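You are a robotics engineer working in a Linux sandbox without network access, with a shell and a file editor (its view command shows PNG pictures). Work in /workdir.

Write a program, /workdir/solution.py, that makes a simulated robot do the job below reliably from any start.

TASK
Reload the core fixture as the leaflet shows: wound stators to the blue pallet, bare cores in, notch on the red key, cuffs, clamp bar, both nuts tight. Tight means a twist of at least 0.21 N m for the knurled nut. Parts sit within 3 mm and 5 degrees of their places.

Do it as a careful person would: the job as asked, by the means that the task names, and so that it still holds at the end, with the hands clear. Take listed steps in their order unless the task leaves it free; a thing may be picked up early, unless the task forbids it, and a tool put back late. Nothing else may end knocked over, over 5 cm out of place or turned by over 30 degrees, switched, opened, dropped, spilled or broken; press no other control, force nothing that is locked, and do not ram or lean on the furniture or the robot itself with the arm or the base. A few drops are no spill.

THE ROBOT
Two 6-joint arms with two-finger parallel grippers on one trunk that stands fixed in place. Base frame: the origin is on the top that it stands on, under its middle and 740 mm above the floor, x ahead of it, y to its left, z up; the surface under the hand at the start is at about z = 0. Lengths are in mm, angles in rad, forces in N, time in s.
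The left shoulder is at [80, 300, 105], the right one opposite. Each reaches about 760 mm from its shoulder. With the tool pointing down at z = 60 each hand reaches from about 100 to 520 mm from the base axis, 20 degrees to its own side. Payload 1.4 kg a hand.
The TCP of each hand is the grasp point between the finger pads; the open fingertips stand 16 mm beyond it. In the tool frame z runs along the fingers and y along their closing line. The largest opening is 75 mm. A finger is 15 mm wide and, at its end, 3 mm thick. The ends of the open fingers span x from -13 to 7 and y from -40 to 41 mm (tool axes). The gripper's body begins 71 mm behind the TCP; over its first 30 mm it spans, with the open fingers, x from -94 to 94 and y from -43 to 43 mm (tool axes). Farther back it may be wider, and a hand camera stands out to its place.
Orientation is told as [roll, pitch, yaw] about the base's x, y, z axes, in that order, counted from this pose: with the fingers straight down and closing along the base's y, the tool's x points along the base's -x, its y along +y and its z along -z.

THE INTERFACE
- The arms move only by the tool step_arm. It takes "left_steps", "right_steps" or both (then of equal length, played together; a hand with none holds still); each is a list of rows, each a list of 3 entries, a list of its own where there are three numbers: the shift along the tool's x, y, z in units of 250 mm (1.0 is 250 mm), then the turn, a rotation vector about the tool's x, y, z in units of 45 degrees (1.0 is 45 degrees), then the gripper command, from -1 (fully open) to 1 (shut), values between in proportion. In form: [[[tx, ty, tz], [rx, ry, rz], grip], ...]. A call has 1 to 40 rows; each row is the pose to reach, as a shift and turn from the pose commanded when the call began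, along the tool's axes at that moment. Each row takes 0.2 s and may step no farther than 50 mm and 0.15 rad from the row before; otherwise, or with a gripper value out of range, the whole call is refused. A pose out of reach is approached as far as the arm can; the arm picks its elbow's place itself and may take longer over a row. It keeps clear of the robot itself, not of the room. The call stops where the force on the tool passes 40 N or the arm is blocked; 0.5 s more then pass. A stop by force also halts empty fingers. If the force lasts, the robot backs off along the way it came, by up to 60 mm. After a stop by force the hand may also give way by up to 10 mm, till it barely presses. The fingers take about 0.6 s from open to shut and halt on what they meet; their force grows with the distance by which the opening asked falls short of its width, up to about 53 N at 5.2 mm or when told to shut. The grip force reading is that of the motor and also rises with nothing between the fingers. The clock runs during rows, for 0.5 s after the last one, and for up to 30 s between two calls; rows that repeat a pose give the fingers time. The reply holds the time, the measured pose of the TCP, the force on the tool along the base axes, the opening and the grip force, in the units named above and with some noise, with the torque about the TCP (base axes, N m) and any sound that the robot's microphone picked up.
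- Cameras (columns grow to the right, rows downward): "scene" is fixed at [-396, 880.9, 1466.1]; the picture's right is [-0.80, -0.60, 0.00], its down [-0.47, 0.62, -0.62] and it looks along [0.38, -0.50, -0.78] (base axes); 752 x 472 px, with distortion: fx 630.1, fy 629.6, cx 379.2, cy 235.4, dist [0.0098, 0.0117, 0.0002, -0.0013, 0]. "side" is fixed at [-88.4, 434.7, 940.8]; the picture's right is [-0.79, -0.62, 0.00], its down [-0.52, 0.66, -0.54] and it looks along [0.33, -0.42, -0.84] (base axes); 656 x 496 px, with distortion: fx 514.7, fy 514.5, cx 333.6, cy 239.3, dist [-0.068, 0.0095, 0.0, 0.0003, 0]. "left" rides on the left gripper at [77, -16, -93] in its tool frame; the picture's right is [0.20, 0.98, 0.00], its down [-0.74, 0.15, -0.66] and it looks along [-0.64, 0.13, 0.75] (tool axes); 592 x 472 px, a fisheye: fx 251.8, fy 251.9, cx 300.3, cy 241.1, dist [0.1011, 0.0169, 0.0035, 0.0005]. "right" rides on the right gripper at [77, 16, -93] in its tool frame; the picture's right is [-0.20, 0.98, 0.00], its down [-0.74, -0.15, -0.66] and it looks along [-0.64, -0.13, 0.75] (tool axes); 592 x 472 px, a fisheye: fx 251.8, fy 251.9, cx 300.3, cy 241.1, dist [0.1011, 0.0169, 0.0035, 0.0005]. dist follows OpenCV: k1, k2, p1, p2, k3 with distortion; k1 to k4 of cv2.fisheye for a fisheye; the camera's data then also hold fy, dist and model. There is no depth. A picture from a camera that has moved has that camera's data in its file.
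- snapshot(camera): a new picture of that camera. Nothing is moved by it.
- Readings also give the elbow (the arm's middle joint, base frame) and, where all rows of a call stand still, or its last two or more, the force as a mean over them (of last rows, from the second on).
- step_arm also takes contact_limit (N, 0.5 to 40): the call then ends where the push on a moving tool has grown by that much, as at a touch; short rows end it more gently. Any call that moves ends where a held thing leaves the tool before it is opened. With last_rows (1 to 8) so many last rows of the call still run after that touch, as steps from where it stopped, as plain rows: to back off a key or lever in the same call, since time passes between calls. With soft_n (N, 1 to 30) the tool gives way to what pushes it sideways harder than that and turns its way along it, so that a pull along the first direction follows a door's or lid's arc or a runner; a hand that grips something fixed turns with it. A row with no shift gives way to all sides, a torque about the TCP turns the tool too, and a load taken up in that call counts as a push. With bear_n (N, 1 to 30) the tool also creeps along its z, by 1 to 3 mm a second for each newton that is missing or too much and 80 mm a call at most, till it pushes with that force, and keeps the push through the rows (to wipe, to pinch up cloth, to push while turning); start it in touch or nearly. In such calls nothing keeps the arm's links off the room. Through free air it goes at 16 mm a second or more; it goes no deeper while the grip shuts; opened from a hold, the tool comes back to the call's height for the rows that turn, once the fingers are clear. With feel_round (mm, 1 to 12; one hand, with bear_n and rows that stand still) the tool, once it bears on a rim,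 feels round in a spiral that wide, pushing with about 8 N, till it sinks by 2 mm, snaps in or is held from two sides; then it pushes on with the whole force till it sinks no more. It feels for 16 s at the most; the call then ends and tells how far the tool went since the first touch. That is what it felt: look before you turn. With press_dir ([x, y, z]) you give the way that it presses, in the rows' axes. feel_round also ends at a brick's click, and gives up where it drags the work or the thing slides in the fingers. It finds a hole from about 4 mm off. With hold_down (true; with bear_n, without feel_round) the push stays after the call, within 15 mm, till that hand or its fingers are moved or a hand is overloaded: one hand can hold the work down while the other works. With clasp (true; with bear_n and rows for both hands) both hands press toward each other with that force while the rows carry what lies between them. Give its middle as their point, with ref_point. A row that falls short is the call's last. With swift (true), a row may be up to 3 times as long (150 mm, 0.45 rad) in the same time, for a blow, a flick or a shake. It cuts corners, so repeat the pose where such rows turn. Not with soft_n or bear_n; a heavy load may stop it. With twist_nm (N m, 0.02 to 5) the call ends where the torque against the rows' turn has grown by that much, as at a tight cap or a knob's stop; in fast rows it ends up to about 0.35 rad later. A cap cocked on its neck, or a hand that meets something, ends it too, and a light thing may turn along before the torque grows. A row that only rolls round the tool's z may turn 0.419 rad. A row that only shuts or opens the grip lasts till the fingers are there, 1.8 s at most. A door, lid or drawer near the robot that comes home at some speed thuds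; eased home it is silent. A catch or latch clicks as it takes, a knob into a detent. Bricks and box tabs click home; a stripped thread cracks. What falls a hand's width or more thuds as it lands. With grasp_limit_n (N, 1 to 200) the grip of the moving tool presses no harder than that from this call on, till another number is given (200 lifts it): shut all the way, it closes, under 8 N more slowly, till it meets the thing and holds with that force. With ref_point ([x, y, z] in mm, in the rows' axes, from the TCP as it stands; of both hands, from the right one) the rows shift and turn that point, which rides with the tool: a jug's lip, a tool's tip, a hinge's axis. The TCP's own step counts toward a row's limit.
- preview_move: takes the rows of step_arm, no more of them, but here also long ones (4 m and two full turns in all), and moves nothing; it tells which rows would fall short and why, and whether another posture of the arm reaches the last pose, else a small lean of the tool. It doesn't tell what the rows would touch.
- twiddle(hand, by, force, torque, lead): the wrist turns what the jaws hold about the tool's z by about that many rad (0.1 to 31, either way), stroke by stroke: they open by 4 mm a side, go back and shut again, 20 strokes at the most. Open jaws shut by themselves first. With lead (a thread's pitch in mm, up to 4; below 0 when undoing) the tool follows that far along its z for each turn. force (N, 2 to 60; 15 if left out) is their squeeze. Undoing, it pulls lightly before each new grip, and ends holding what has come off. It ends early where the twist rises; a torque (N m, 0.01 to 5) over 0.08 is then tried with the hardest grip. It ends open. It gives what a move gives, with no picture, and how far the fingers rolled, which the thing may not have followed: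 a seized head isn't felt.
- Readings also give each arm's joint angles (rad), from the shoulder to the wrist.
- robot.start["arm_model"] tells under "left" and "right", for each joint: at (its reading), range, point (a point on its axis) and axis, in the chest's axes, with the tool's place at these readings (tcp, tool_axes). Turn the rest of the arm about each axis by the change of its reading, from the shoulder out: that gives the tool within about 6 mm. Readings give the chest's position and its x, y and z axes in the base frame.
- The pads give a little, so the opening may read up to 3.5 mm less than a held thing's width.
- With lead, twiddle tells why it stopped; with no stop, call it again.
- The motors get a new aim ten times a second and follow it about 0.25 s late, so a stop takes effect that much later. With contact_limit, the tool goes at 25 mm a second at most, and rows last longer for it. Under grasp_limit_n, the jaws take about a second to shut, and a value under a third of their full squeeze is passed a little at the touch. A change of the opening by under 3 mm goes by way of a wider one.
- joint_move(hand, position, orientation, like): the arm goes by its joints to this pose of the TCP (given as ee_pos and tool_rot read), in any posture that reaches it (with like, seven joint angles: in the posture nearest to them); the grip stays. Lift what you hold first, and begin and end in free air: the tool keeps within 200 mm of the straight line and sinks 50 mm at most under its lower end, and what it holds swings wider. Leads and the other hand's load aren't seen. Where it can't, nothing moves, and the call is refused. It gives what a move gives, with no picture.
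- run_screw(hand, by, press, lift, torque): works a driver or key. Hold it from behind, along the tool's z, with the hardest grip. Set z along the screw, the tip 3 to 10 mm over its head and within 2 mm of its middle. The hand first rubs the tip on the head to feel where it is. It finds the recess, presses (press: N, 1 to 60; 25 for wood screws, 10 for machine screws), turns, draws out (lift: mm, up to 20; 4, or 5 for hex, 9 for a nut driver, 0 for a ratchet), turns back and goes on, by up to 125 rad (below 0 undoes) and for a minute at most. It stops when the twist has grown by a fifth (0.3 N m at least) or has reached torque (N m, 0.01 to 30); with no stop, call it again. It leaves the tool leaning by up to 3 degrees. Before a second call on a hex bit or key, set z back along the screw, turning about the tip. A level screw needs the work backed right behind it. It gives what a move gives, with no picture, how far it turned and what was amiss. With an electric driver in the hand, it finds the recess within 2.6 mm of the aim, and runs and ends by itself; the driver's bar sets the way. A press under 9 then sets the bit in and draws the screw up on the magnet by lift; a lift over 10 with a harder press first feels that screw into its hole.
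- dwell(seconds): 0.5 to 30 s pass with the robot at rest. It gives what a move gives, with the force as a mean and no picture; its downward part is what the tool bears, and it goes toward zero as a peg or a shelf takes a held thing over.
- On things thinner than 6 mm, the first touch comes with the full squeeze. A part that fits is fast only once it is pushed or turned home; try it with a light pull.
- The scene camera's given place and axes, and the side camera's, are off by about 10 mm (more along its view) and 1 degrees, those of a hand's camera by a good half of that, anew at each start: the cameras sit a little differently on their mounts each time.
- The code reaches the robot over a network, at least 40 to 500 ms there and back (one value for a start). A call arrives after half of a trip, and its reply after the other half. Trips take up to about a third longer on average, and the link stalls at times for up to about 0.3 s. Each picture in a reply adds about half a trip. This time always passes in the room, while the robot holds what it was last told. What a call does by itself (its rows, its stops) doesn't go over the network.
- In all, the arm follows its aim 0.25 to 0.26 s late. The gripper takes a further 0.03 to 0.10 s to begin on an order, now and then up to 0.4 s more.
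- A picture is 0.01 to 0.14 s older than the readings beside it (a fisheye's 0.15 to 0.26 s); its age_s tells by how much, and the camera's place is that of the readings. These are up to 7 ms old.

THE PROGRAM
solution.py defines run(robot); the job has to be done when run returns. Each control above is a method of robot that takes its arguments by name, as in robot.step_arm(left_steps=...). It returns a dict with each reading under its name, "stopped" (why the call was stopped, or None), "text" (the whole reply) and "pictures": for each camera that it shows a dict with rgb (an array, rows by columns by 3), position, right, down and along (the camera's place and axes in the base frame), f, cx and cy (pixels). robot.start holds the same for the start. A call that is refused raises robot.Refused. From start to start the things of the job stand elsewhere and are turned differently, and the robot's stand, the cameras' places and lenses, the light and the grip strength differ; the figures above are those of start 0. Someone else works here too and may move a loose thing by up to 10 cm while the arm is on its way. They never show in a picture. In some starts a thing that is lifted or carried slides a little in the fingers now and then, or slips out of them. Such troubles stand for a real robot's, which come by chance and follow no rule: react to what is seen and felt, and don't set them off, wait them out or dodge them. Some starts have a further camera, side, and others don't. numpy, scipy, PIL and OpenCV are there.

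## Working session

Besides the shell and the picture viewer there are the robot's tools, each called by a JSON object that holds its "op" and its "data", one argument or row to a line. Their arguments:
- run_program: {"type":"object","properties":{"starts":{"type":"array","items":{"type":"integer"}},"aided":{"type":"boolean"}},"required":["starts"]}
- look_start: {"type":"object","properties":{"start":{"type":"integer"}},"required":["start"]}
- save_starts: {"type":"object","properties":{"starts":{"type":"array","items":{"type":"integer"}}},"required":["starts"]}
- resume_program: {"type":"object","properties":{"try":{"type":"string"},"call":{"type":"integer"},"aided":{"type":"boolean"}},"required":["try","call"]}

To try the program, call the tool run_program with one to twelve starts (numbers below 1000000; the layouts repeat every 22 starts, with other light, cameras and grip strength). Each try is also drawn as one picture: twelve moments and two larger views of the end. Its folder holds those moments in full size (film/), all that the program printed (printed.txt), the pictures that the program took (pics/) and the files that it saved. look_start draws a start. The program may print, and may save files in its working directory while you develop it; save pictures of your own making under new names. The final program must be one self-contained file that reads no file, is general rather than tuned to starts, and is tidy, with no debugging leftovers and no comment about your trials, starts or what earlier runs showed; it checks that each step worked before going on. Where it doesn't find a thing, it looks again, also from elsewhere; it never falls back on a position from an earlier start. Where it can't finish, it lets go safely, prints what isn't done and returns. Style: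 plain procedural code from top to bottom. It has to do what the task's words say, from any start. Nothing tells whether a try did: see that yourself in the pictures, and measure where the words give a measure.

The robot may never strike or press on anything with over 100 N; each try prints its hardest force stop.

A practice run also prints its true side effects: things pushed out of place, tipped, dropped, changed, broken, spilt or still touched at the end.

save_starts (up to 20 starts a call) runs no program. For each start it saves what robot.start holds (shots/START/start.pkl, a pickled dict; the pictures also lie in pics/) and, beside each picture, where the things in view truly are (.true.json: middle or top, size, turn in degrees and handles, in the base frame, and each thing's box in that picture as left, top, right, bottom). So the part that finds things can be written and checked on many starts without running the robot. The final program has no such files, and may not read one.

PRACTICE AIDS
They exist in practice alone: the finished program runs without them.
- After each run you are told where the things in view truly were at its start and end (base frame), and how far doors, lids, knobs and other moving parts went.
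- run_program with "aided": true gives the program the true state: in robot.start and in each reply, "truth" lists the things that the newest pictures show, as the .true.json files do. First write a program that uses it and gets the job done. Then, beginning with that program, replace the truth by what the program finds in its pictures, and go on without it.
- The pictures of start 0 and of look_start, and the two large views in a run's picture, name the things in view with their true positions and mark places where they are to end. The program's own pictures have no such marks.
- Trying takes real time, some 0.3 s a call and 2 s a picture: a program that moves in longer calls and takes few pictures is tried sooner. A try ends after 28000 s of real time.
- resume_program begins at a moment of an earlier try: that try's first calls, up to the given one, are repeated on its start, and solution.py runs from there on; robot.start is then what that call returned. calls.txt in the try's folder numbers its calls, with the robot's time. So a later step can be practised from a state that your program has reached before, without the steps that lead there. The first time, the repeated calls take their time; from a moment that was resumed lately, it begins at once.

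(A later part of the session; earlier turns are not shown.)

```bash
cd /workdir; sed -n 1,400p solution.py
```

```text
"""Reloads the core fixture: stators to the pallet, then cores, cuffs, clamp bar and nuts.

The hand cameras first calibrate the arms against the fixture and find the parts. Each part is
then looked at again, gripped, measured in the hand, steered over its place and checked there.
Lengths are in mm and angles in rad. A pose is a pair (position, rotation matrix).
"""
import cv2
import numpy as np
from scipy.ndimage import gaussian_filter1d, median_filter
from scipy.optimize import linear_sum_assignment
from scipy.spatial.transform import Rotation

# ---------------------------------------------------------------- geometry and kinematics

HANDS = ("right", "left")
SIDE = {"right": -1.0, "left": 1.0}
UP = np.array([0.0, 0.0, 1.0])
TOOL_DOWN = np.diag([-1.0, 1.0, -1.0])
WRIST = np.array([-44.0, 0.0, -166.3])
JOINT_LOW = np.array([-2.58, -1.535, 0.035, -1.535, 0.035, -2.059])
JOINT_HIGH = np.array([3.019, 2.059, 3.054, 1.535, 3.106, 2.059])


def norm(v):
    return np.sqrt((v * v).sum(-1))


def unit(v):
    return v / (norm(v)[..., None] + 1e-9)


def cross(a, b):
    return a[..., [1, 2, 0]] * b[..., [2, 0, 1]] - a[..., [2, 0, 1]] * b[..., [1, 2, 0]]


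def turn(axis, angle):
    """Rotation matrices about the axis numbered 0, 1 or 2."""
    i, j = (axis + 1) % 3, (axis + 2) % 3
    rot = np.zeros(np.shape(angle) + (3, 3))
    rot[..., axis, axis] = 1
    rot[..., i, i] = rot[..., j, j] = np.cos(angle)
    rot[..., j, i] = np.sin(angle)
    rot[..., i, j] = -np.sin(angle)
    return rot


def from_vector(vector):
    return Rotation.from_rotvec(vector).as_matrix()


def to_vector(rot):
    return Rotation.from_matrix(rot).as_rotvec()


def compose(a, b):
    return a[0] + (a[1] @ b[0][..., None])[..., 0], a[1] @ b[1]


def invert(pose):
    rot = np.swapaxes(pose[1], -1, -2)
    return -(rot @ pose[0][..., None])[..., 0], rot


def carry(pose, points):
    """Points given in a pose's frame, in the frame that the pose is given in."""
    return pose[0][..., None, :] + points @ np.swapaxes(pose[1], -1, -2)


def nudge(pose, step):
    """A pose shifted by step[:3] and turned about its own origin by step[3:]."""
    return pose[0] + step[..., :3], from_vector(step[..., 3:]) @ pose[1]


def difference(pose, base):
    """The step that nudges the base to the pose."""
    return np.concatenate([pose[0] - base[0], to_vector(pose[1] @ base[1].T)], -1)


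def lever(arm):
    """Maps a small shift and turn of a body to that of its point at the end of the arm."""
    matrix = np.eye(6)
    matrix[:3, 3:] = cross(np.eye(3), arm).T
    return matrix


def tilt_of(pose):
    return np.arccos(np.clip(pose[1][..., 2, 2], -1, 1))


def heading_of(pose):
    return np.arctan2(pose[1][..., 1, 0], pose[1][..., 0, 0])


def chain(hand, q):
    """The tool's pose as it is read at one or many sets of joint angles, and a point and the axis of each joint."""
    side = SIDE[hand]
    swing = turn(2, -side * q[..., 0])
    upper = swing @ turn(1, q[..., 1])
    fore = upper @ turn(1, q[..., 2] - np.pi / 2)
    bend = fore @ turn(1, q[..., 3] - np.pi / 2)
    lean = bend @ turn(0, side * (q[..., 4] - np.pi / 2))
    rot = lean @ turn(2, side * q[..., 5]) @ TOOL_DOWN
    base = [60.0, 300 * side, 0] + 105 * swing[..., 2]
    shoulder = base + 20 * swing[..., 0]
    elbow = shoulder + 264 * upper[..., 2]
    knuckle = elbow + 245 * fore[..., 0] + 60 * fore[..., 2]
    wrist = knuckle - 74 * bend[..., 2]
    points = np.stack([base, shoulder, elbow, knuckle, wrist, wrist], -2)
    axes = np.stack([-side * swing[..., 2], *[swing[..., 1]] * 3, side * bend[..., 0], side * lean[..., 2]], -2)
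    return (wrist - rot @ WRIST, rot), points, axes


def chain_angles(hand, pose):
    """Joint angles for one or many tool poses as they are read; NaN where the arm is too short."""
    side = SIDE[hand]
    wrist = pose[0] + pose[1] @ WRIST - [60, 300 * side, 105]
    swing = np.arctan2(wrist[..., 1], wrist[..., 0])
    rot = turn(2, -swing) @ pose[1] @ TOOL_DOWN
    bend = np.arctan2(rot[..., 0, 2], rot[..., 2, 2])
    lean = -np.arcsin(np.clip(rot[..., 1, 2], -1, 1))
    roll = np.arctan2(rot[..., 1, 0], rot[..., 1, 1])
    out = norm(wrist[..., :2]) - 20 + 74 * np.sin(bend)
    up = wrist[..., 2] + 74 * np.cos(bend)
    upper, fore, span = 264.0, np.hypot(245, 60), np.hypot(out, up)
    with np.errstate(invalid="ignore"):
        shoulder = np.arctan2(out, up) - np.arccos((upper**2 + span**2 - fore**2) / (2 * upper * span))
        elbow = np.arccos((span**2 - upper**2 - fore**2) / (2 * upper * fore)) + np.arctan2(60, 245)
    return np.stack([-side * swing, shoulder, elbow, bend + np.pi - shoulder - elbow,
                     np.pi / 2 + side * lean, side * roll], -1)


# ---------------------------------------------------------------- shapes

def circle(radius, z, x=0.0, y=0.0, spacing=3.5):
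    """Points on a level circle, each with its tangent."""
    angle = np.linspace(0, 2 * np.pi, max(12, 2 * int(np.pi * radius / spacing)), endpoint=False)
    cos, sin, zero = np.cos(angle), np.sin(angle), 0 * angle
    return np.stack([x + radius * cos, y + radius * sin, z + zero, -sin, cos, zero], 1)


def path(corners, spacing=6.0):
    """Points along a chain of straight lines, each with its tangent."""
    rows = []
    for a, b in zip(np.array(corners[:-1], float), np.array(corners[1:], float)):
        count = max(2, int(norm(b - a) / spacing))
        rows += [[*(a + (b - a) * (k + 0.5) / count), *unit(b - a)] for k in range(count)]
    return np.array(rows)


def rectangle(half_x, half_y, z, spacing=6.0):
    return path([(half_x * i, half_y * j, z) for i, j in ((1, 1), (-1, 1), (-1, -1), (1, -1), (1, 1))], spacing)


def tube(outer, low, high, inner=0.0, x=0.0, y=0.0):
    """A solid as its middle, its half sizes and its outer and inner radius."""
    return [x, y, (low + high) / 2, 0, 0, (high - low) / 2, outer, inner]


def box(half_x, half_y, low, high, x=0.0, y=0.0):
    return [x, y, (low + high) / 2, half_x, half_y, (high - low) / 2, 0, 0]


NO_SOLIDS = np.zeros((0, 17))
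NESTS = np.array([[0.0, y, 0.0] for y in (-126, -42, 42, 126)])
STUDS = np.array([[0.0, y, 0.0] for y in (-84, 84)])
POCKETS = np.array([[x, y, 0.0] for x in (39, -39) for y in (-39, 39)])

SHAPES = {
    "fixture": dict(
        edges=np.vstack([circle(r, z, y=y) for _, y, _ in NESTS for r, z in ((35.75, 37.6), (25.6, 10), (25.6, 28.9))]
                        + [rectangle(45, 174.7, 10)]),
        probes=np.vstack([circle(35.75, 37.6, y=y, spacing=16) for _, y, _ in NESTS] + [rectangle(45, 174.7, 10, 45)]),
        solids=[box(45, 175, 0, 10)]
        + [tube(*size, y=y) for _, y, _ in NESTS for size in ((32, 10, 30, 25.6), (35.75, 30, 38, 28.5))]
        + [tube(*size, y=y) for _, y, _ in STUDS for size in ((6, 10, 60), (4, 60, 82))]),
    "pallet": dict(
        edges=np.vstack([circle(r, z, x, y, 5) for x, y, _ in POCKETS
                         for r, z in ((31.85, 27.4), (26.3, 19.6), (25.8, 7.7))] + [rectangle(80.1, 80.1, 5.8)]),
        probes=np.vstack([circle(31.85, 27.4, x, y, 16) for x, y, _ in POCKETS] + [rectangle(80.1, 80.1, 5.8, 16)]),
        solids=[box(80, 80, 0, 8)]
        + [tube(*size, x, y) for x, y, _ in POCKETS for size in ((32, 8, 20, 26), (32, 20, 28, 29))]),
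    "leaflet": dict(
        probes=path([(0, 210, 200), (0, 210, 0), (0, -210, 0), (0, -210, 200)], 14),
        solids=[box(65, 212, 0, 300, x=63)]),
    "tray": dict(
        probes=rectangle(84, 84, 7, 12),
        solids=[box(87.5, 87.5, 0, 4.5)] + [solid for side in (-85.5, 85.5)
                                            for solid in (box(2, 87.5, 0, 14, x=side), box(87.5, 2, 0, 14, y=side))]),
    "bar": dict(
        edges=np.vstack([circle(11.5, 8, y=y) for _, y, _ in NESTS] + [circle(4.5, 8, y=y) for _, y, _ in STUDS]
                        + [rectangle(22, 160, 8, 4), circle(9.5, 32)]),
        probes=np.vstack([circle(11.5, 8, y=y, spacing=9) for _, y, _ in NESTS] + [rectangle(22, 160, 8, 20)]),
        solids=[box(22, 160, 0, 8), tube(9.5, 8, 32)], colour="brass", level=8, rest=0),
    "stator": dict(
        rings=[(28, 12.5), (28, -12.5), (14.2, -12.5)], walls=[(28, -12.5, 12.5)],
        solids=[tube(28, -12.5, 12.5, 14.2), tube(24.5, 12.5, 23.5, 15.5), tube(24.5, -24, -12.5, 15.5)],
        painted=slice(1, 3), colour="copper", level=38, rest=24, tilts=(0, np.pi / 2)),
    "core": dict(
        rings=[(28, 12.5), (24, 12.5), (14.2, 12.5), (28, -12.5)], walls=[(28, -12.5, 12.5)],
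        solids=[tube(28, -12.5, 12.5, 14.2)],
        painted=slice(0), colour=None, level=26, rest=12.5, tilts=(0, np.pi / 2)),
    "cuff": dict(
        rings=[(25.8, 8), (11.5, 7.5), (26, -1.5), (11.5, -8.5), (13.8, -8.5)], walls=[(26, -1.5, 8)],
        solids=[tube(26, -1.5, 8.5, 11.5), tube(13.8, -8.5, -1.5, 11.5)],
        painted=slice(1), colour="cream", level=16, rest=8.5, tilts=(0, np.pi / 2, np.pi)),
    "nut": dict(
        rings=[(13.1, 9), (4.1, 9), (13.6, -1.7), (8, -9), (4.1, -9)], walls=[(13.8, -1.7, 8.5)],
        solids=[tube(13.8, -1.7, 9, 4), tube(8, -9, -1.7, 4)],
        painted=slice(2), colour="brass", level=16, rest=9, tilts=(0, 0.86, np.pi / 2, np.pi)),
}

# For each kind of part: the height of the grip on it, its width there, the fingers' opening for it,
# its weight, in how many of 36 turns it looks alike, how deep it enters its seat, and its seats.
for name, row in {"stator": (5, 56, 70, 2.5, 36, 9, "pallet", POCKETS + 34.2 * UP),
                  "core": (5, 56, 70, 2.5, 1, 7, "fixture", NESTS + 42.3 * UP),
                  "cuff": (6.5, 52, 66, 0.2, 36, 6, "fixture", NESTS + 56.8 * UP),
                  "bar": (20, 22, 42, 2.0, 2, 16, "fixture", np.array([66 * UP])),
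                  "nut": (6, 28, 44, 0.4, 36, 8, "fixture", STUDS + 83 * UP)}.items():
    SHAPES[name].update(zip(("grip", "width", "opening", "weight", "alike", "entry", "stand", "seats"), row))

# How each kind is worked into its seat: the radius of the circles, the lean, the swing about the vertical,
# the height over its seat that it is told to reach, and the height under which it counts as in.
for name, row in {"stator": (7, 0.08, 0, -3, 4), "core": (7, 0.08, 0.06, -3, 3), "cuff": (7, 0.1, 0, -3, 4.3),
                  "bar": (6, 0, 0.025, -3, 5), "nut": (4, 0, 0, 3, 12)}.items():
    SHAPES[name].update(zip(("circle", "lean", "swing", "depth", "home"), row))

# The camera pole between the arms, and each arm's foot with its plate.
ROBOT_SOLIDS = [tube(58, 0, 75), tube(36, 75, 130), tube(22, 130, 900)] + [
    solid for y in (-300, 300) for solid in (tube(42, 0, 150, x=60, y=y), box(37, 101, 0, 6, 60, y))]

# The robot keeps these balls on the right gripper (middle, radius) clear of these rods (ends, radius).
GUARD_BALLS = np.array([(x, sign * y, z, r) for sign in (1, -1) for x, y, z, r in
                        ((-1, 38, 3, 14), (-33, 41, -30, 17), (-6, 46, -57, 24), (-75, 46, -64, 23))]
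                       + [(85, 19, -112, 18), (-50, 0, -135, 50), (-60, 0, -225, 45)], float)
GUARD_RODS = np.array([(0, 0, 0, -40, 0, 600, 18), (5, 0, 30, -8, 0, 65, 45)]
                      + [rod for y in (-300, 300)
                         for rod in ((55, y, 36, 60, y, 90, 58), (60, y - 72, 36, 60, y + 72, 36, 41))], float)

# A finger as (x, distance out from its pad, z) in the tool frame: its tip part, then its root part.
FINGER_PARTS = (np.array([(9.6, 0, 14.5), (9.6, 2, 14.5), (-1.4, 0, 14.5), (-1.4, 2, 14.5),
                          (9.6, 0, -14.5), (9.6, 7, -14.5), (-29.4, 0, -14.5), (-29.4, 4, -14.5)]),
                np.array([(9.6, 0, -14.5), (9.6, 7, -14.5), (-29.4, 0, -14.5), (-29.4, 4, -14.5), (9.6, 0, -63.5),
                          (9.6, 24, -53.5), (9.6, 24, -63.5), (-68.4, 0, -53.5), (-68.4, 20, -57.5)]))
# The edges by which the camera's place on the gripper is found, for the finger on its side and the other.
BOTH_EDGES = [[(8.6, 0.3, 14.2), (8.6, 2, 14.2)], [(-16.4, 0, -0.6), (-35.3, 1.3, -21.6), (-54.3, 2.8, -41.3)]]
FINGER_EDGES = (BOTH_EDGES + [[(9.2, 2.1, 13.4), (9.5, 6.9, -14.7), (9.6, 22.9, -53.9)]],
                BOTH_EDGES + [[(9.9, 1, 13.2), (10, 5.8, -14.5), (10, 19.4, -47.6)],
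                              [(9, 21.8, -49.6), (8.5, 22.5, -63.6)]])


# ---------------------------------------------------------------- pictures

def nominal_mount(hand):
    along = unit(np.array([-0.6427, 0.1333 * SIDE[hand], 0.7544]))
    right = np.array([0.2032 * SIDE[hand], 0.9791, 0.0])
    right = unit(right - along * (along @ right))
    return np.array([77.4, -16 * SIDE[hand], -94.0]), np.stack([right, cross(along, right), along], 1)


def project(view, local):
    """Fisheye pixels of points given in the camera's frame."""
    x, y, z = np.moveaxis(local.astype(np.float32), -1, 0)
    fx, fy, cx, cy, k1, k2, k3, k4 = view["lens"]
    radius = np.sqrt(x * x + y * y) + 1e-6
    angle = np.arctan2(radius, z)
    square = angle * angle
    scale = angle * (1 + square * (k1 + square * (k2 + square * (k3 + square * k4)))) / radius
    return np.stack([x * scale * fx + cx, y * scale * fy + cy], -1)


def pixels(view, points):
    return project(view, (points - view["pose"][0]) @ view["pose"][1])


def sample(image, where):
    flat = where.reshape(-1, 2).astype(np.float32)
    grid = np.vstack([flat, np.zeros((512 - len(flat) % 512, 2), np.float32)]).reshape(-1, 512, 2)
    values = cv2.remap(image, grid, None, cv2.INTER_LINEAR).reshape((-1,) + image.shape[2:])
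    return values[:len(flat)].reshape(where.shape[:-1] + image.shape[2:]).astype(np.float32)


def make_view(picture):
    """Edge maps of a picture. An edge is a vector of its strength at twice the angle of its normal."""
    rgb = np.array(picture["rgb"])
    rows, cols = np.ogrid[:rgb.shape[0], :rgb.shape[1]]
    lit = (np.hypot(cols - picture["cx"], rows - picture["cy"]) < 298).astype(np.uint8)
    lit[:2] = lit[-2:] = lit[:, :2] = lit[:, -2:] = 0
    smooth = cv2.GaussianBlur(rgb.astype(np.float32), (0, 0), 0.7)
    gain = 150 / (cv2.GaussianBlur(smooth.mean(2), (0, 0), 2)[..., None] + 0.3 * smooth.mean() + 15)
    gx, gy = (gain * cv2.Sobel(smooth, cv2.CV_32F, *order, scale=1 / 8) for order in ((1, 0), (0, 1)))
    size = np.sqrt((gx * gx + gy * gy).mean(2))[..., None] + 1e-3
    edge = np.dstack([(gx * gx - gy * gy).mean(2), 2 * (gx * gy).mean(2)]) / size
    return dict(rgb=rgb, lit=lit, clear=lit, edge=(edge * 64).astype(np.int16),
                flow=(cv2.GaussianBlur(edge / (size + 4), (0, 0), 2.0) * 1000).astype(np.int16),
                lens=[float(v) for v in (picture["f"], picture["fy"], picture["cx"], picture["cy"], *picture["dist"])])


def ramp(value, low, high):
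    return np.clip((value - low) / (high - low), 0, 1)


def chroma(rgb):
    """Log ratios of red to green and of green to blue."""
    level = np.log(cv2.GaussianBlur(rgb.astype(np.float32), (0, 0), 0.8) + 8)
    return level[..., :2] - level[..., 1:]


def add_colours(view, bench):
    """Maps of how much each pixel looks like each material, judged against the bench's colour."""
    red, yellow = np.moveaxis(chroma(view["rgb"]) - bench, -1, 0)
    level = cv2.blur(view["rgb"].max(2), (3, 3)).astype(np.float32)
    light, glare = level / np.percentile(level[view["clear"] > 0], 60), ramp(level, 240, 252)
    maps = dict(
        blue=ramp(-yellow, 0.12, 0.25),
        copper=ramp(red, 0.1, 0.24) * ramp(yellow - 0.15 * red, -0.03, 0.03) * ramp(1.4 * red - yellow, -0.05, 0.1),
        brass=np.maximum(ramp(yellow, 0.24, 0.4) * ramp(0.65 * yellow - red, 0, 0.08) * ramp(red, -0.08, 0),
                         0.45 * glare),
        cream=np.maximum(ramp(yellow - 0.5 * abs(red - 0.05), 0.05, 0.11) * ramp(-yellow, -0.36, -0.27)
                         * ramp(yellow - red, 0, 0.04) * ramp(light, 0.5, 0.8), 0.6 * glare),
        red=ramp(red - 2 * np.maximum(yellow, 0), 0.05, 0.45))
    view.update({name: (255 * values).astype(np.uint8) for name, values in maps.items()})


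def finger_points(points, sign, width):
    return points * [1, sign, 1] + [0, sign * width / 2, 0]


def mask_gripper(view, mount):
    """Marks the pixels that the gripper itself covers as not clear."""
    hulls = [finger_points(part, sign, view["width"]) for part in FINGER_PARTS for sign in (1, -1)]
    hulls.append(np.array([(x, y, z) for x, z in ((-94, -58), (8, -68), (8, -150)) for y in (-43, 43)], float))
    covered = np.zeros_like(view["lit"])
    for hull in hulls:
        dense = (hull[:, None, None] + (hull[None, :, None] - hull[:, None, None]) * np.linspace(0, 1, 5)[:, None])
        outline = project(view, carry(invert(mount), dense.reshape(-1, 3)))
        cv2.fillConvexPoly(covered, cv2.convexHull(outline.astype(np.int32)), 1)
    view["clear"] = view["lit"] & (1 - cv2.dilate(covered, np.ones((7, 7), np.uint8)))


def placed_edges(pose, edges):
    return carry(pose, edges[:, :3]), edges[:, 3:] @ np.swapaxes(pose[1], -1, -2)


def placed_solids(pose, solids):
    """Solids as rows of their middle, their sizes and their axes."""
    solids = np.array(solids, float)
    return np.hstack([carry(pose, solids[:, :3]), solids[:, 3:], np.tile(pose[1].ravel(), (len(solids), 1))])


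def solids_of(kind, pose):
    return placed_solids(pose, SHAPES[kind]["solids"])


def hidden(points, eye, solids, skin=0.5):
    """Which points lie behind one of the solids, seen from the eye."""
    boxes, tubes = solids[solids[:, 6] == 0], solids[solids[:, 6] > 0]
    start, ray = (np.einsum("pbi,bij->pbj", vectors - boxes[:, :3], boxes[:, 8:].reshape(-1, 3, 3))
                  for vectors in (points[:, None], eye[None, None]))
    low, high = np.sort([(sign * (boxes[:, 3:6] - skin) - start) / (ray - start + 1e-7) for sign in (1, -1)], 0)
    boxed = (np.maximum(low.max(-1), 0) < np.minimum(high.min(-1), 1)).any(1)
    half, outer, inner, axis = tubes[:, 5] - skin, tubes[:, 6] - skin, tubes[:, 7], tubes[:, 10::3]
    start, ray = points[:, None] - tubes[:, :3], (eye - points)[:, None]
    start_z, ray_z = (start * axis).sum(-1), (ray * axis).sum(-1) + 1e-7
    low, high = np.clip(np.sort([(-half - start_z) / ray_z, (half - start_z) / ray_z], 0), 0, 1)
    a = (ray * ray).sum(-1) - ray_z**2 + 1e-9
    b = (start * ray).sum(-1) - start_z * ray_z
    c = (start * start).sum(-1) - start_z**2
    least, first, last = (c + t * (2 * b + a * t) for t in (np.clip(-b / a, low, high), low, high))
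    walled = (np.maximum(first, last) > (inner + skin)**2) | (inner == 0)
    return boxed | ((high > low) & (least < outer**2) & walled).any(1)


def across(tangent):
    """What to multiply an edge vector with to get its strength along this tangent."""
    x, y = tangent[..., 0], tangent[..., 1]
    return np.stack([y * y - x * x, -2 * x * y], -1) / (x * x + y * y + 1e-12)[..., None]


def match_edges(view, points, tangents, centre, reach):
    """Looks for the edges within some pixels of where they should be.

    Gives the normal equations for a shift and a turn about the centre, and how many points are
    in sight and how many of them lie on an edge.
    """
    spots = pixels(view, points)
    seen = sample(view["clear"], spots) > 0
    if seen.sum() < 4:
        return np.zeros((6, 6)), np.zeros(6), 0, 0.0
    points, tangents, spots = points[seen], tangents[seen], spots[seen]
    slope = (pixels(view, points[:, None] + 0.25 * np.eye(3)) - spots[:, None]) * 4
    along = (slope * tangents[..., None]).sum(1)
    normal = unit(along[:, ::-1] * [1, -1])
    steps = np.arange(-int(5 * reach) - 1, int(5 * reach) + 2) * 0.5
    edge = sample(view["edge"], spots[:, None] + steps[:, None] * normal[:, None]) / 64
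    strength = np.maximum(2 * (edge * across(along)[:, None]).sum(-1) - norm(edge), 0)
    before, at, after = strength[:, :-2], strength[:, 1:-1], strength[:, 2:]
    merit = (at >= before) * (at > after) * at / (at + 5) * np.exp(-0.5 * (steps[1:-1] / reach)**2)
    best = np.arange(len(points)), merit.argmax(1)
    before, at, after = before[best], at[best], after[best]
    offset = steps[1:-1][best[1]] + 0.25 * (before - after) / np.minimum(before - 2 * at + after, -1e-6)
```

```bash
cd /workdir; sed -n 400,900p solution.py
```

```text
    offset = steps[1:-1][best[1]] + 0.25 * (before - after) / np.minimum(before - 2 * at + after, -1e-6)
    trust = (merit[best] > 0) * at**2 / (at**2 + 9)
    offset = np.where(trust > 0, offset, 0)
    weight = trust / (1 + (2 * offset / reach)**2) / reach**2
    gain = (slope * normal[:, None]).sum(-1)
    rows = np.hstack([gain, cross(points - centre, gain)])
    return (rows.T * weight) @ rows, (rows.T * weight) @ offset, len(points), (trust * np.exp(-offset**2 / 2)).sum()


def edge_merit(view, poses, probes):
    """For many poses: how well each probe lies along an edge of the picture."""
    points, tangents = placed_edges([part.astype(np.float32) for part in compose(invert(view["pose"]), poses)],
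                                    probes.astype(np.float32))
    spots = project(view, points)
    merit = (sample(view["flow"], spots) * across(project(view, points + tangents) - spots)).sum(-1) / 1000
    return merit * sample(view["clear"], spots)


def evolve(merit, poses, spread, rounds, size=400):
    """The best pose found by varying the better ones less and less. The spread is a 6 x 6 factor."""
    random = np.random.default_rng(0)
    scores = np.concatenate([merit((poses[0][k:k + 2000], poses[1][k:k + 2000]))
                             for k in range(0, len(poses[0]), 2000)])
    for k in range(rounds):
        best = np.argsort(-scores)[:max(4, int(size / 8 * 0.7**k))]
        parents = np.resize(best, size)
        young = nudge((poses[0][parents], poses[1][parents]), random.normal(size=(size, 6)) @ spread.T * 0.75**k)
        poses = [np.concatenate([old[best], new]) for old, new in zip(poses, young)]
        scores = np.concatenate([scores[best], merit(young)])
    return (poses[0][scores.argmax()], poses[1][scores.argmax()]), scores.max()


# ---------------------------------------------------------------- calibration

# One Gaussian belief holds six numbers each for an arm's joint offsets, their play, their passing errors,
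# the camera's place on the gripper and the place of the arm's foot, and then where the two stands are.
ARM_INDEX = {"right": 0, "left": 30}
OFFSET, PLAY, PASSING, MOUNT, FOOT = range(0, 30, 6)
STAND_INDEX = {"fixture": 60, "pallet": 63}
PASSING_ERROR = 0.002
TRUST = 0.3
FLEX = np.array([0, 2, 1, 10, 10, 0]) * 1e-6
GRIPPER_MIDDLE, GRIPPER_WEIGHT = np.array([-30.0, 0.0, -110.0]), 10.0
belief = {}


def foot_point(hand):
    return np.array([60, 300 * SIDE[hand], 0])


def reset_belief():
    """The belief before any view. Both feet share the error of the trunk's stand."""
    arm_mean = np.r_[np.zeros(6), [-0.0012] * 6, np.zeros(16), -0.018, 0]
    arm_spread = np.r_[[0.035] * 6, [0.0012] * 6, [PASSING_ERROR] * 6, [0.7] * 3, [0.0025] * 3,
                       2, 3, 2, 0.004, 0.004, 0]
    shared = np.zeros((66, 6))
    for hand in HANDS:
        shared[ARM_INDEX[hand] + FOOT:][:6] = lever(foot_point(hand))
    belief["mean"] = np.r_[arm_mean, arm_mean, 245, -40, 0, 280, -330, 0]
    belief["cov"] = (np.diag(np.r_[arm_spread, arm_spread, 25, 130, 0.07, 100, 200, 0.3]**2 + 1e-10)
                     + shared * np.array([0, 0, 3, 0.006, 0.009, 0])**2 @ shared.T)
    belief["joints"] = {hand: np.zeros(6) for hand in HANDS}
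    belief["stands"] = ["fixture"]


def arm_numbers(hand, first):
    return belief["mean"][ARM_INDEX[hand] + first:][:6]


def stand_pose(name):
    x, y, yaw = belief["mean"][STAND_INDEX[name]:][:3]
    return np.array([x, y, 0.0]), turn(2, yaw)


def mount_pose(hand):
    return nudge(nominal_mount(hand), arm_numbers(hand, MOUNT))


def readings_pose(hand):
    """The frame in which an arm's readings are given."""
    return compose(nudge((foot_point(hand), np.eye(3)), arm_numbers(hand, FOOT)), (-foot_point(hand), np.eye(3)))


def forward(hand, q):
    """The tool's pose at one or many sets of true joint angles, and a point and the axis of each joint."""
    frame, (tool, points, axes) = readings_pose(hand), chain(hand, q)
    return compose(frame, tool), carry(frame, points), axes @ frame[1].T


def inverse(hand, pose):
    return chain_angles(hand, compose(invert(readings_pose(hand)), pose))


def jacobian(hand, q, point):
    """How a point of the tool frame shifts, and the tool turns, as each joint turns."""
    tool, points, axes = forward(hand, q)
    return np.vstack([cross(axes, tool[0] + tool[1] @ point - points).T, axes.T])


def joint_error(hand, q, way, load):
    """True less read joint angles, given the way in which each joint moved last and the weight in the hand."""
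    weight = GRIPPER_WEIGHT + load
    flex = FLEX * weight * jacobian(hand, q, GRIPPER_MIDDLE * GRIPPER_WEIGHT / weight)[2]
    return arm_numbers(hand, OFFSET) + arm_numbers(hand, PLAY) * way + arm_numbers(hand, PASSING) - flex


def corrected(hand, joints, way, load):
    return joints + joint_error(hand, joints + arm_numbers(hand, OFFSET), way, load)


def aim_view(view):
    """Sets the view's tool and camera poses from its joint readings."""
    hand = view["hand"]
    q = corrected(hand, view["joints"], view["way"], view["load"])
    view["tool"], view["points"], view["axes"] = forward(hand, q)
    view["pose"] = compose(view["tool"], mount_pose(hand))


def stand_basis(view, name, centre):
    """How a stand seems to shift at the centre, and to turn, for a change of each number of the belief."""
    joints = np.vstack([cross(view["axes"], centre - view["points"]).T, view["axes"].T])
    mount = lever(centre - view["pose"][0]) @ np.kron(np.eye(2), view["tool"][1])
    foot = lever(centre - foot_point(view["hand"]))
    basis = np.zeros((6, len(belief["mean"])))
    basis[:, ARM_INDEX[view["hand"]]:][:, :30] = -np.hstack([joints, joints * view["way"], joints, mount, foot])
    basis[:, STAND_INDEX[name]:][:, :3] = lever(centre - stand_pose(name)[0])[:, [0, 1, 5]]
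    return basis


def fit_mount(hand, views):
    """Finds the camera's place on the gripper from the outline of the open fingers."""
    view = dict(views[0], pose=nominal_mount(hand))
    for key in ("edge", "flow"):
        view[key] = np.mean([v[key] for v in views], 0, dtype=np.float32)
    chains = [finger_points(np.array(chain), sign, view["width"])
              for sign, finger in zip((-SIDE[hand], SIDE[hand]), FINGER_EDGES) for chain in finger]
    edges = np.vstack([path(chain, 2.0) for chain in chains])
    factor = np.zeros((6, 6))
    factor[:3, :3], factor[3:, 3:] = view["pose"][1] * [7, 7, 16], 0.01 * np.eye(3)
    shifts = np.random.default_rng(0).normal(size=(32000, 6)) * [1, 1, 1, 0, 0, 0] @ factor.T
    (shift, _), _ = evolve(lambda poses: edge_merit(view, poses, edges[::2]).sum(1),
                           nudge((np.zeros(3), np.eye(3)), shifts), np.diag([1.5] * 3 + [0] * 3), 6)
    step, prior = np.r_[-shift, 0, 0, 0], np.linalg.inv(factor @ factor.T)
    for reach in (3, 2, 2, 1.5, 1, 1, 1):
        view["pose"] = nudge(nominal_mount(hand), step)
        info, pull, seen, hits = match_edges(view, edges[:, :3], edges[:, 3:], view["pose"][0], reach)
        step -= np.linalg.solve(info + prior, pull + prior @ step)
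    arm_numbers(hand, MOUNT)[:] = step
    return hits / max(seen, 1)


def shown_edges(view, name, solids):
    """The points and tangents of a stand's edges that a view should show."""
    cover = np.vstack([solids] + [solids_of(other, stand_pose(other)) for other in belief["stands"]])
    edges = np.hstack(placed_edges(stand_pose(name), SHAPES[name]["edges"]))
    edges = edges[sample(view["clear"], pixels(view, edges[:, :3])) > 0]
    return edges[~hidden(edges[:, :3], view["pose"][0], cover)]


def search_stands(view, probes, count):
    """The middle of some edge points and its pose in the camera's frame, searched as widely as it is in doubt."""
    centre = probes[:, :3].mean(0)
    basis, probes = stand_basis(view, "fixture", centre), probes - np.r_[centre, 0, 0, 0]
    factor = np.linalg.cholesky(1.5 * basis @ belief["cov"] @ basis.T + np.diag([3, 3, 3, 0.008, 0.008, 0.008])**2)
    poses = nudge((centre, np.eye(3)), np.random.default_rng(0).normal(size=(count, 6)) @ factor.T)
    spread = np.minimum(0.5 * norm(factor), [3, 3, 5, 0.03, 0.03, 0.02])
    pose, _ = evolve(lambda poses: edge_merit(view, poses, probes).sum(1),
                     poses, np.diag(spread), 7, min(400, count // 8))
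    return centre, compose(invert(view["pose"]), pose)


def fit_belief(view, solids, found=None):
    """The belief that fits the stands' edges best, starting at a found pose or else at the present belief."""
    start, prior = belief["mean"], np.linalg.inv(belief["cov"])
    fixture = stand_pose("fixture")
    for reach in (0, 0, 0) * bool(found) + (3, 2, 1.5, 1, 1):
        info, pull, seen, hits = prior.copy(), prior @ (start - belief["mean"]), 0, 0
        for name in belief["stands"] if reach else ["fixture"]:
            if reach:
                edges, centre = shown_edges(view, name, solids), stand_pose(name)[0]
                weight, push, count, good = match_edges(view, edges[:, :3], edges[:, 3:], centre, reach)
                seen, hits = seen + count, hits + good
            else:
                centre, rot = compose(compose(stand_pose(name), invert(fixture)), (found[0], np.eye(3)))
                weight = np.diag([10, 10, 3, 1e4, 1e5, 1e5])
                push = weight @ difference(compose(view["pose"], found[1]), (centre, rot))
            basis = stand_basis(view, name, centre)
            info, pull = info + TRUST * basis.T @ weight @ basis, pull + TRUST * basis.T @ push
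        belief["mean"] = belief["mean"] + np.linalg.solve(info, pull)
        aim_view(view)
    mean, belief["mean"] = belief["mean"], start
    aim_view(view)
    return dict(mean=mean, info=info, seen=seen, hits=hits, surprise=(mean - start) @ prior @ (mean - start))


def localise(view, solids=NO_SOLIDS, wide=0, keep=True):
    """Corrects the belief by the fixture and the pallet in a view. Gives how many edge points fit."""
    hand, fade = view["hand"], np.ones(len(belief["mean"]))
    fade[ARM_INDEX[hand] + PASSING:][:6] = 0.9 * np.exp(-norm(view["joints"] - belief["joints"][hand]))
    belief["joints"][hand] = view["joints"]
    belief["mean"] = belief["mean"] * fade
    belief["cov"] = belief["cov"] * np.outer(fade, fade) + np.diag(1 - fade**2) * PASSING_ERROR**2
    aim_view(view)
    if wide:
        probes = np.hstack(placed_edges(stand_pose("fixture"), SHAPES["fixture"]["probes"]))
        fit = fit_belief(view, solids, search_stands(view, probes, wide))
    else:
        fit = fit_belief(view, solids)
        probes = np.vstack([shown_edges(view, name, solids) for name in belief["stands"]])
        if len(probes) > 80 and fit["hits"] < 0.7 * fit["seen"]:
            other = fit_belief(view, solids, search_stands(view, probes[::1 + len(probes) // 170], 1600))
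            fit = max(fit, other, key=lambda option: option["hits"] - option["surprise"])
    good = fit["hits"] > max(25, 0.4 * fit["seen"]) + fit["surprise"]
    if good and keep:
        belief.update(mean=fit["mean"], cov=np.linalg.inv(fit["info"]))
        aim_view(view)
    return fit["hits"] * good


def calibrate(views):
    """Calibrates both arms from the survey's views, the one that shows the fixture best first."""
    for hand in HANDS:
        own = [view for view in views if view["hand"] == hand]
        if fit_mount(hand, [view for view in own if view["width"] > 70]) < 0.6:
            return False
        for view in own:
            mask_gripper(view, mount_pose(hand))
            aim_view(view)
    for hand in HANDS:
        facing = [view for view in views if view["hand"] == hand and abs(view["tool"][0][1]) < 190]
        hits = [localise(view, wide=12000, keep=False) for view in facing]
        if max(hits) < 200 or not localise(facing[np.argmax(hits)], wide=12000):
            return False
        for k in np.argsort(hits)[-2::-1]:
            localise(facing[k], wide=3200)
    return True


# ---------------------------------------------------------------- finding the parts

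WANTED = {"stator": 4, "core": 4, "cuff": 4, "bar": 1, "nut": 2}
CELL = 2.0
BENCH = np.dstack(np.meshgrid(np.arange(-30, 690, CELL), np.arange(-780, 780, CELL), [0.0], indexing="ij"))
ANGLES = np.radians(np.arange(0, 360, 2.5))


def outline(shape, spacing, side=0.12):
    """A round part's edges for an eye on its x side. The side is its radius over the eye's distance."""
    across_x, across_y = side, np.sqrt(1 - side**2)
    return np.vstack([circle(r, z, spacing=spacing) for r, z in shape["rings"]]
                     + [path([(r * across_x, sign * r * across_y, z) for z in ends], spacing)
                        for r, *ends in shape["walls"] for sign in (1, -1)])


def prepare_shapes():
    """For each round part: coloured patches, and how much of them and of its edges shows from each side."""
    for shape in SHAPES.values():
        if "rings" not in shape:
            continue
        rows = [np.zeros((0, 6))]
        for _, _, z, _, _, half, outer, inner in shape["solids"][shape["painted"]]:
            width = (outer - inner) / 2
            for r, height, outward, upward in ((outer, z, 2 * half, 0), (inner, z, -2 * half, 0),
                                               *[(inner + k * width, z + sign * half, 0, sign * width)
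                                                 for k in (0.5, 1.5) for sign in (1, -1)]):
                ring = circle(r, height, spacing=10)
                normal = outward * cross(ring[:, 3:], UP) + upward * UP
                rows.append(np.hstack([ring[:, :3], normal * 2 * np.pi * r / len(ring)]))
        shape["patches"], shape["probes"] = np.vstack(rows), outline(shape, 8)
        solids = placed_solids((np.zeros(3), np.eye(3)), shape["solids"])
        shape["patch_share"], shape["probe_share"] = [], []
        for angle in np.linspace(0, np.pi, 37):
            sight = np.array([np.sin(angle), 0, np.cos(angle)])
            shape["patch_share"].append(np.maximum(shape["patches"][:, 3:] @ sight, 0)
                                        * ~hidden(shape["patches"][:, :3], 220 * sight, solids))
            shape["probe_share"].append(norm(cross(shape["probes"][:, 3:], sight))
                                        * ~hidden(shape["probes"][:, :3], 220 * sight, solids))


def facing(poses, eye):
    """Round parts turned about their axes till their x faces the eye, and the angle of sight's index."""
    axis, sight = poses[1][..., 2], unit(eye - poses[0] + 1e-3)
    lift = np.clip((axis * sight).sum(-1), -1, 1)
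    x = unit(sight - lift[..., None] * axis)
    return (poses[0], np.stack([x, cross(axis, x), axis], -1)), np.rint(np.arccos(lift) * 36 / np.pi).astype(int)


def colour_share(kind, view, poses):
    """The areas of a round part that show its colour in a view, and that should."""
    shape = SHAPES[kind]
    turned, index = facing(poses, view["pose"][0])
    spots = pixels(view, carry(turned, shape["patches"][:, :3]))
    area = np.array(shape["patch_share"])[index] * sample(view["clear"], spots)
    return (area * sample(view[shape["colour"]], spots)).sum(-1) / 255, area.sum(-1)


def part_merit(kind, views, poses):
    """For many poses: how well a thing's edges and colour agree with the views."""
    shape, merit = SHAPES[kind], 0
    for view in views:
        if "rings" not in shape:
            merit += edge_merit(view, poses, shape["probes"]).sum(1)
            continue
        turned, index = facing(poses, view["pose"][0])
        merit += (edge_merit(view, turned, shape["probes"]) * np.array(shape["probe_share"])[index]).sum(1)
        if shape["colour"]:
            coloured, whole = colour_share(kind, view, poses)
            merit += np.maximum(coloured - 0.4 * whole, 0.2 * (coloured - 0.4 * whole)) / 25
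    return merit


def fit_part(kind, pose, views, solids=NO_SOLIDS, spread=(3, 3, 3, 0.08, 0.08, 0.08), start=None):
    """Fits a part that is thought to be at a pose to the views. Gives its pose and the share of its edges found."""
    shape, prior = SHAPES[kind], np.diag(1 / np.array(spread, float)**2)
    step = difference(start or pose, pose)
    for reach in (2.5, 2, 1.5, 1, 1):
        now, info, pull, seen, hits = nudge(pose, step), prior, -prior @ step, 0, 0
        cover = np.vstack([solids, solids_of(kind, now)])
        for view in views:
            eye = view["pose"][0]
            if "rings" in shape:
                side = shape["walls"][0][0] / max(norm(cross(eye - now[0], now[1][:, 2])), 40)
                points, tangents = placed_edges(facing(now, eye)[0], outline(shape, 2.0, side))
            else:
                points, tangents = placed_edges(now, shape["edges"])
            shown = ~hidden(points, eye, cover)
            weight, push, count, good = match_edges(view, points[shown], tangents[shown], now[0], reach)
            info, pull, seen, hits = info + 0.3 * weight, pull + 0.3 * push, seen + count, hits + good
        step = step + np.linalg.solve(info, pull)
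    return nudge(pose, step), hits / max(seen, 40)


def sight_of(view, centre, radius, solids):
    """How well a view shows a ball: the share of it in clear sight, less from afar."""
    points = centre + circle(radius, 0, spacing=99)[:, :3] * np.tile([[1], [0.4]], (6, 1))
    shown = (sample(view["clear"], pixels(view, points)) > 0) & ~hidden(points, view["pose"][0], solids)
    return shown.mean()**2 * min(1, 250 / norm(view["pose"][0] - centre))**2


def votes(views, colour, level):
    """A map of the bench: how much the views agree on a colour, or else on a core's twelve slots."""
    offsets = np.arange(-13, 14) * CELL
    ring = np.hypot(*np.meshgrid(offsets, offsets))
    slots = np.exp(12j * np.arctan2(*np.meshgrid(offsets, offsets))) * ramp(-abs(ring - 20.5), -4.5, -2.5)
    total, weights, points = 0, 0.02, (BENCH + level * UP).astype(np.float32)
    for view in views:
        local = (points - view["pose"][0].astype(np.float32)) @ view["pose"][1].astype(np.float32)
        spots, distance = project(view, local), norm(local)
        weight = sample(view["clear"], spots) * (300 * (view["pose"][0][2] - level) / distance**2)**2
        if colour:
            value = sample(view[colour], spots) / 255
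        else:
            grey = np.log(sample(view["rgb"][..., 1], spots) + 8)
            value = np.hypot(*[cv2.filter2D(grey, -1, part) for part in (slots.real, slots.imag)]) / 25
        total, weights = total + weight * value, weights + weight
    return (total / weights).astype(np.float32)


def peaks(values, count, gap, least):
    """The bench points with the highest values, at least a gap apart."""
    values, found = values.copy(), []
    while len(found) < count and values.max() > least:
        row, col = np.unravel_index(values.argmax(), values.shape)
        found.append(BENCH[row, col])
        cv2.circle(values, (int(col), int(row)), int(gap / CELL), 0, -1)
    return found


def scatter(centre, shifts, tilts, count):
    """Random poses round a point, tilted within a range of angles and turned any way."""
    random = np.random.default_rng(0)
    rot = turn(2, random.uniform(0, 2 * np.pi, count)) @ turn(1, random.uniform(*tilts, count))
    return centre + random.normal(size=(count, 3)) * shifts, rot


def best_views(views, centre, radius, solids):
    sights = np.array([sight_of(view, centre + 10 * UP, radius, solids) for view in views])
    return [views[k] for k in np.argsort(-sights)[:4] if sights[k] > max(0.1, 0.25 * sights.max())]


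def polar_levels(view, pose, radii, height):
    """Log colours on rings round a part's axis, at each 2.5 degrees, and whether they are in clear sight."""
    points = turn(2, ANGLES)[:, None, :, 0] * radii[:, None] + height * UP
    spots = pixels(view, carry(pose, points))
    return np.log(sample(view["rgb"], spots) + 8), sample(view["clear"], spots)


def shows_top(pose, view):
    """How squarely a view faces a part's top, from -1 to 1."""
    return unit(view["pose"][0] - pose[0]) @ pose[1][:, 2]


def upended(pose):
    return pose[0], pose[1] * [1, -1, -1]


def red_mark(pose, views):
    """The angle round a core's top at which its red tooth is, and how clearly that shows."""
    redness = 0 * ANGLES
    for view in views:
        levels, clear = polar_levels(view, pose, np.array([19.5, 21, 22.5, 24, 25]), 12.5)
        red = (levels @ [1, -0.5, -0.5]).mean(1)
        redness += (shows_top(pose, view) > 0.2) * clear.min(1) * (red - np.median(red)) / len(views)
    near = (redness.argmax() + np.arange(-4, 5)) % len(ANGLES)
    weights = np.maximum(redness[near] - 0.3 * redness.max(), 0)
    return np.angle((weights * np.exp(1j * ANGLES[near])).sum()), redness.max()


def lead_marks(pose, view):
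    """How clearly the arc of coloured leads shows on a stator's top."""
    levels, clear = polar_levels(view, pose, np.arange(14.5, 26, 0.5), 23.5)
    green = levels @ [-1, 2, -1]
    ridge = green[:, 5:-5] - np.maximum(green[:, :-10], green[:, 10:])
    return median_filter(ridge * clear[:, 5:-5], (25, 1), mode="wrap").max()


def slot_share(pose, view):
    """How much of the pattern round the end of a core that a view faces is that of twelve slots."""
    levels, clear = polar_levels(view, pose, np.arange(18.0, 24), np.copysign(12.5, shows_top(pose, view)))
    grey = levels[..., 1].mean(1)
    power = abs(np.fft.rfft((grey - gaussian_filter1d(grey, 6, mode="wrap")) * clear.min(1)))**2
    return power[12] / (power[4:40].sum() + 1e-9)


def quality(kind, pose, views, edges, least=0.0):
    """From 0 to 1: how well a fitted part agrees with the views.

    Missing colour or slots lower it, and so does a fit that is seen only edge-on, but not under a least share.
    """
    if kind == "bar":
        return edges
    faced = [view for view in views if abs(shows_top(pose, view)) > 0.2]
    if kind == "core":
        tooth = ramp(red_mark(pose, views)[1], 0.04, 0.12) if least else 0
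        return edges * max([least, tooth] + [ramp(slot_share(pose, view), 0.12, 0.4) for view in faced])
    coloured, whole = np.sum([colour_share(kind, view, pose) for view in views], 0)
    return edges * max(least, min(1, coloured / (0.65 * whole + 1e-9)) * (1 if faced else 0.6))


def headed(kind, pose, views, before):
    """A round part's pose turned about its axis: x at a core's red tooth if that shows, else as it was before."""
    if kind == "core" and (mark := red_mark(pose, views))[1] > 0.14:
        return pose[0], pose[1] @ turn(2, mark[0])
    return pose if kind == "bar" else (pose[0], pose[1] @ turn(2, heading_of(compose(invert(pose), before))))


def hull_points(kind):
    """Points on the outside of a part."""
    return np.vstack([circle(outer, z + sign * half, spacing=16) if outer else rectangle(x, y, z + sign * half, 16)
                      for _, _, z, x, y, half, outer, _ in SHAPES[kind]["solids"] for sign in (1, -1)])[:, :3]


def lowest(kind, poses):
    """How high a part's lowest point is in one or many poses."""
    return poses[0][..., 2] + (poses[1][..., 2, :] @ hull_points(kind).T).min(-1)


def resting(kind, pose):
    """A pose moved up or down till the part just stands on the bench."""
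    return pose[0] - lowest(kind, pose) * UP, pose[1]


def fit_resting(kind, centre, tilt, views, solids):
    """Fits a round part that rests on the bench at a tilt, where a point appears to be."""
    eye, random = views[0]["pose"][0], np.random.default_rng(0)
    height = resting(kind, (centre, turn(1, tilt)))[0][2] + 0.5
    centre = eye + (centre - eye) * (eye[2] - height) / (eye[2] - centre[2])
    count = int(200 + 600 * np.sin(tilt))
    poses = (centre + random.normal(size=(count, 3)) * [3, 3, 1],
             turn(2, random.uniform(0, 2 * np.pi, count)) @ turn(1, tilt))
    start, _ = evolve(lambda poses: part_merit(kind, views, poses), poses, np.diag([1.2, 1.2, 0.5, 0, 0, 0.12]), 4, 80)
    return fit_part(kind, (centre, start[1]), views, solids, (9, 9, 1.5, 0.004, 0.004, 0.1), start)


def unsupported(kind, pose, views, solids):
    """What to take off a pose's score for being sunk into something, or for floating if only one view shows it."""
    gap = min(lowest(kind, pose), nearest(carry(pose, hull_points(kind)), solids).min())
    return 0.3 * max(ramp(-gap, 1.5, 10), ramp(gap, 3, 15) * (len(views) == 1))


def rested(kind, pose, score, views, solids, least, tilts):
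    """A round part's pose and score, or those of a way to rest on the bench, within some tilts, that fits as well."""
    best = score - unsupported(kind, pose, views, solids), pose, score
    for tilt in SHAPES[kind]["tilts"] if lowest(kind, pose) < 9 else ():
        unsure = best[0] < 0.65 or tilt_of(best[1]) > 0.4
        if tilts[0] <= tilt <= tilts[1] and (unsure or abs(tilt - tilt_of(best[1])) < 0.4):
            found, edges = fit_resting(kind, pose[0], tilt, views, solids)
            fit = quality(kind, found, views, edges, least)
            merit = fit - unsupported(kind, found, views, solids) + (0.05 if tilt == 0 else 0)
            best = max(best, (merit, found, fit), key=lambda option: option[0])
    return best[1], max(score, best[2])


def search_part(kind, centre, views, solids, shifts=(4, 4, 5), tilts=None):
    """The pose of a round part near a point, and how well it fits. A range of tilts may be given."""
    shape = SHAPES[kind]
    views = best_views(views, centre, shape["solids"][0][6], solids)
    if not views:
        return None, 0

    def merit(poses):
```

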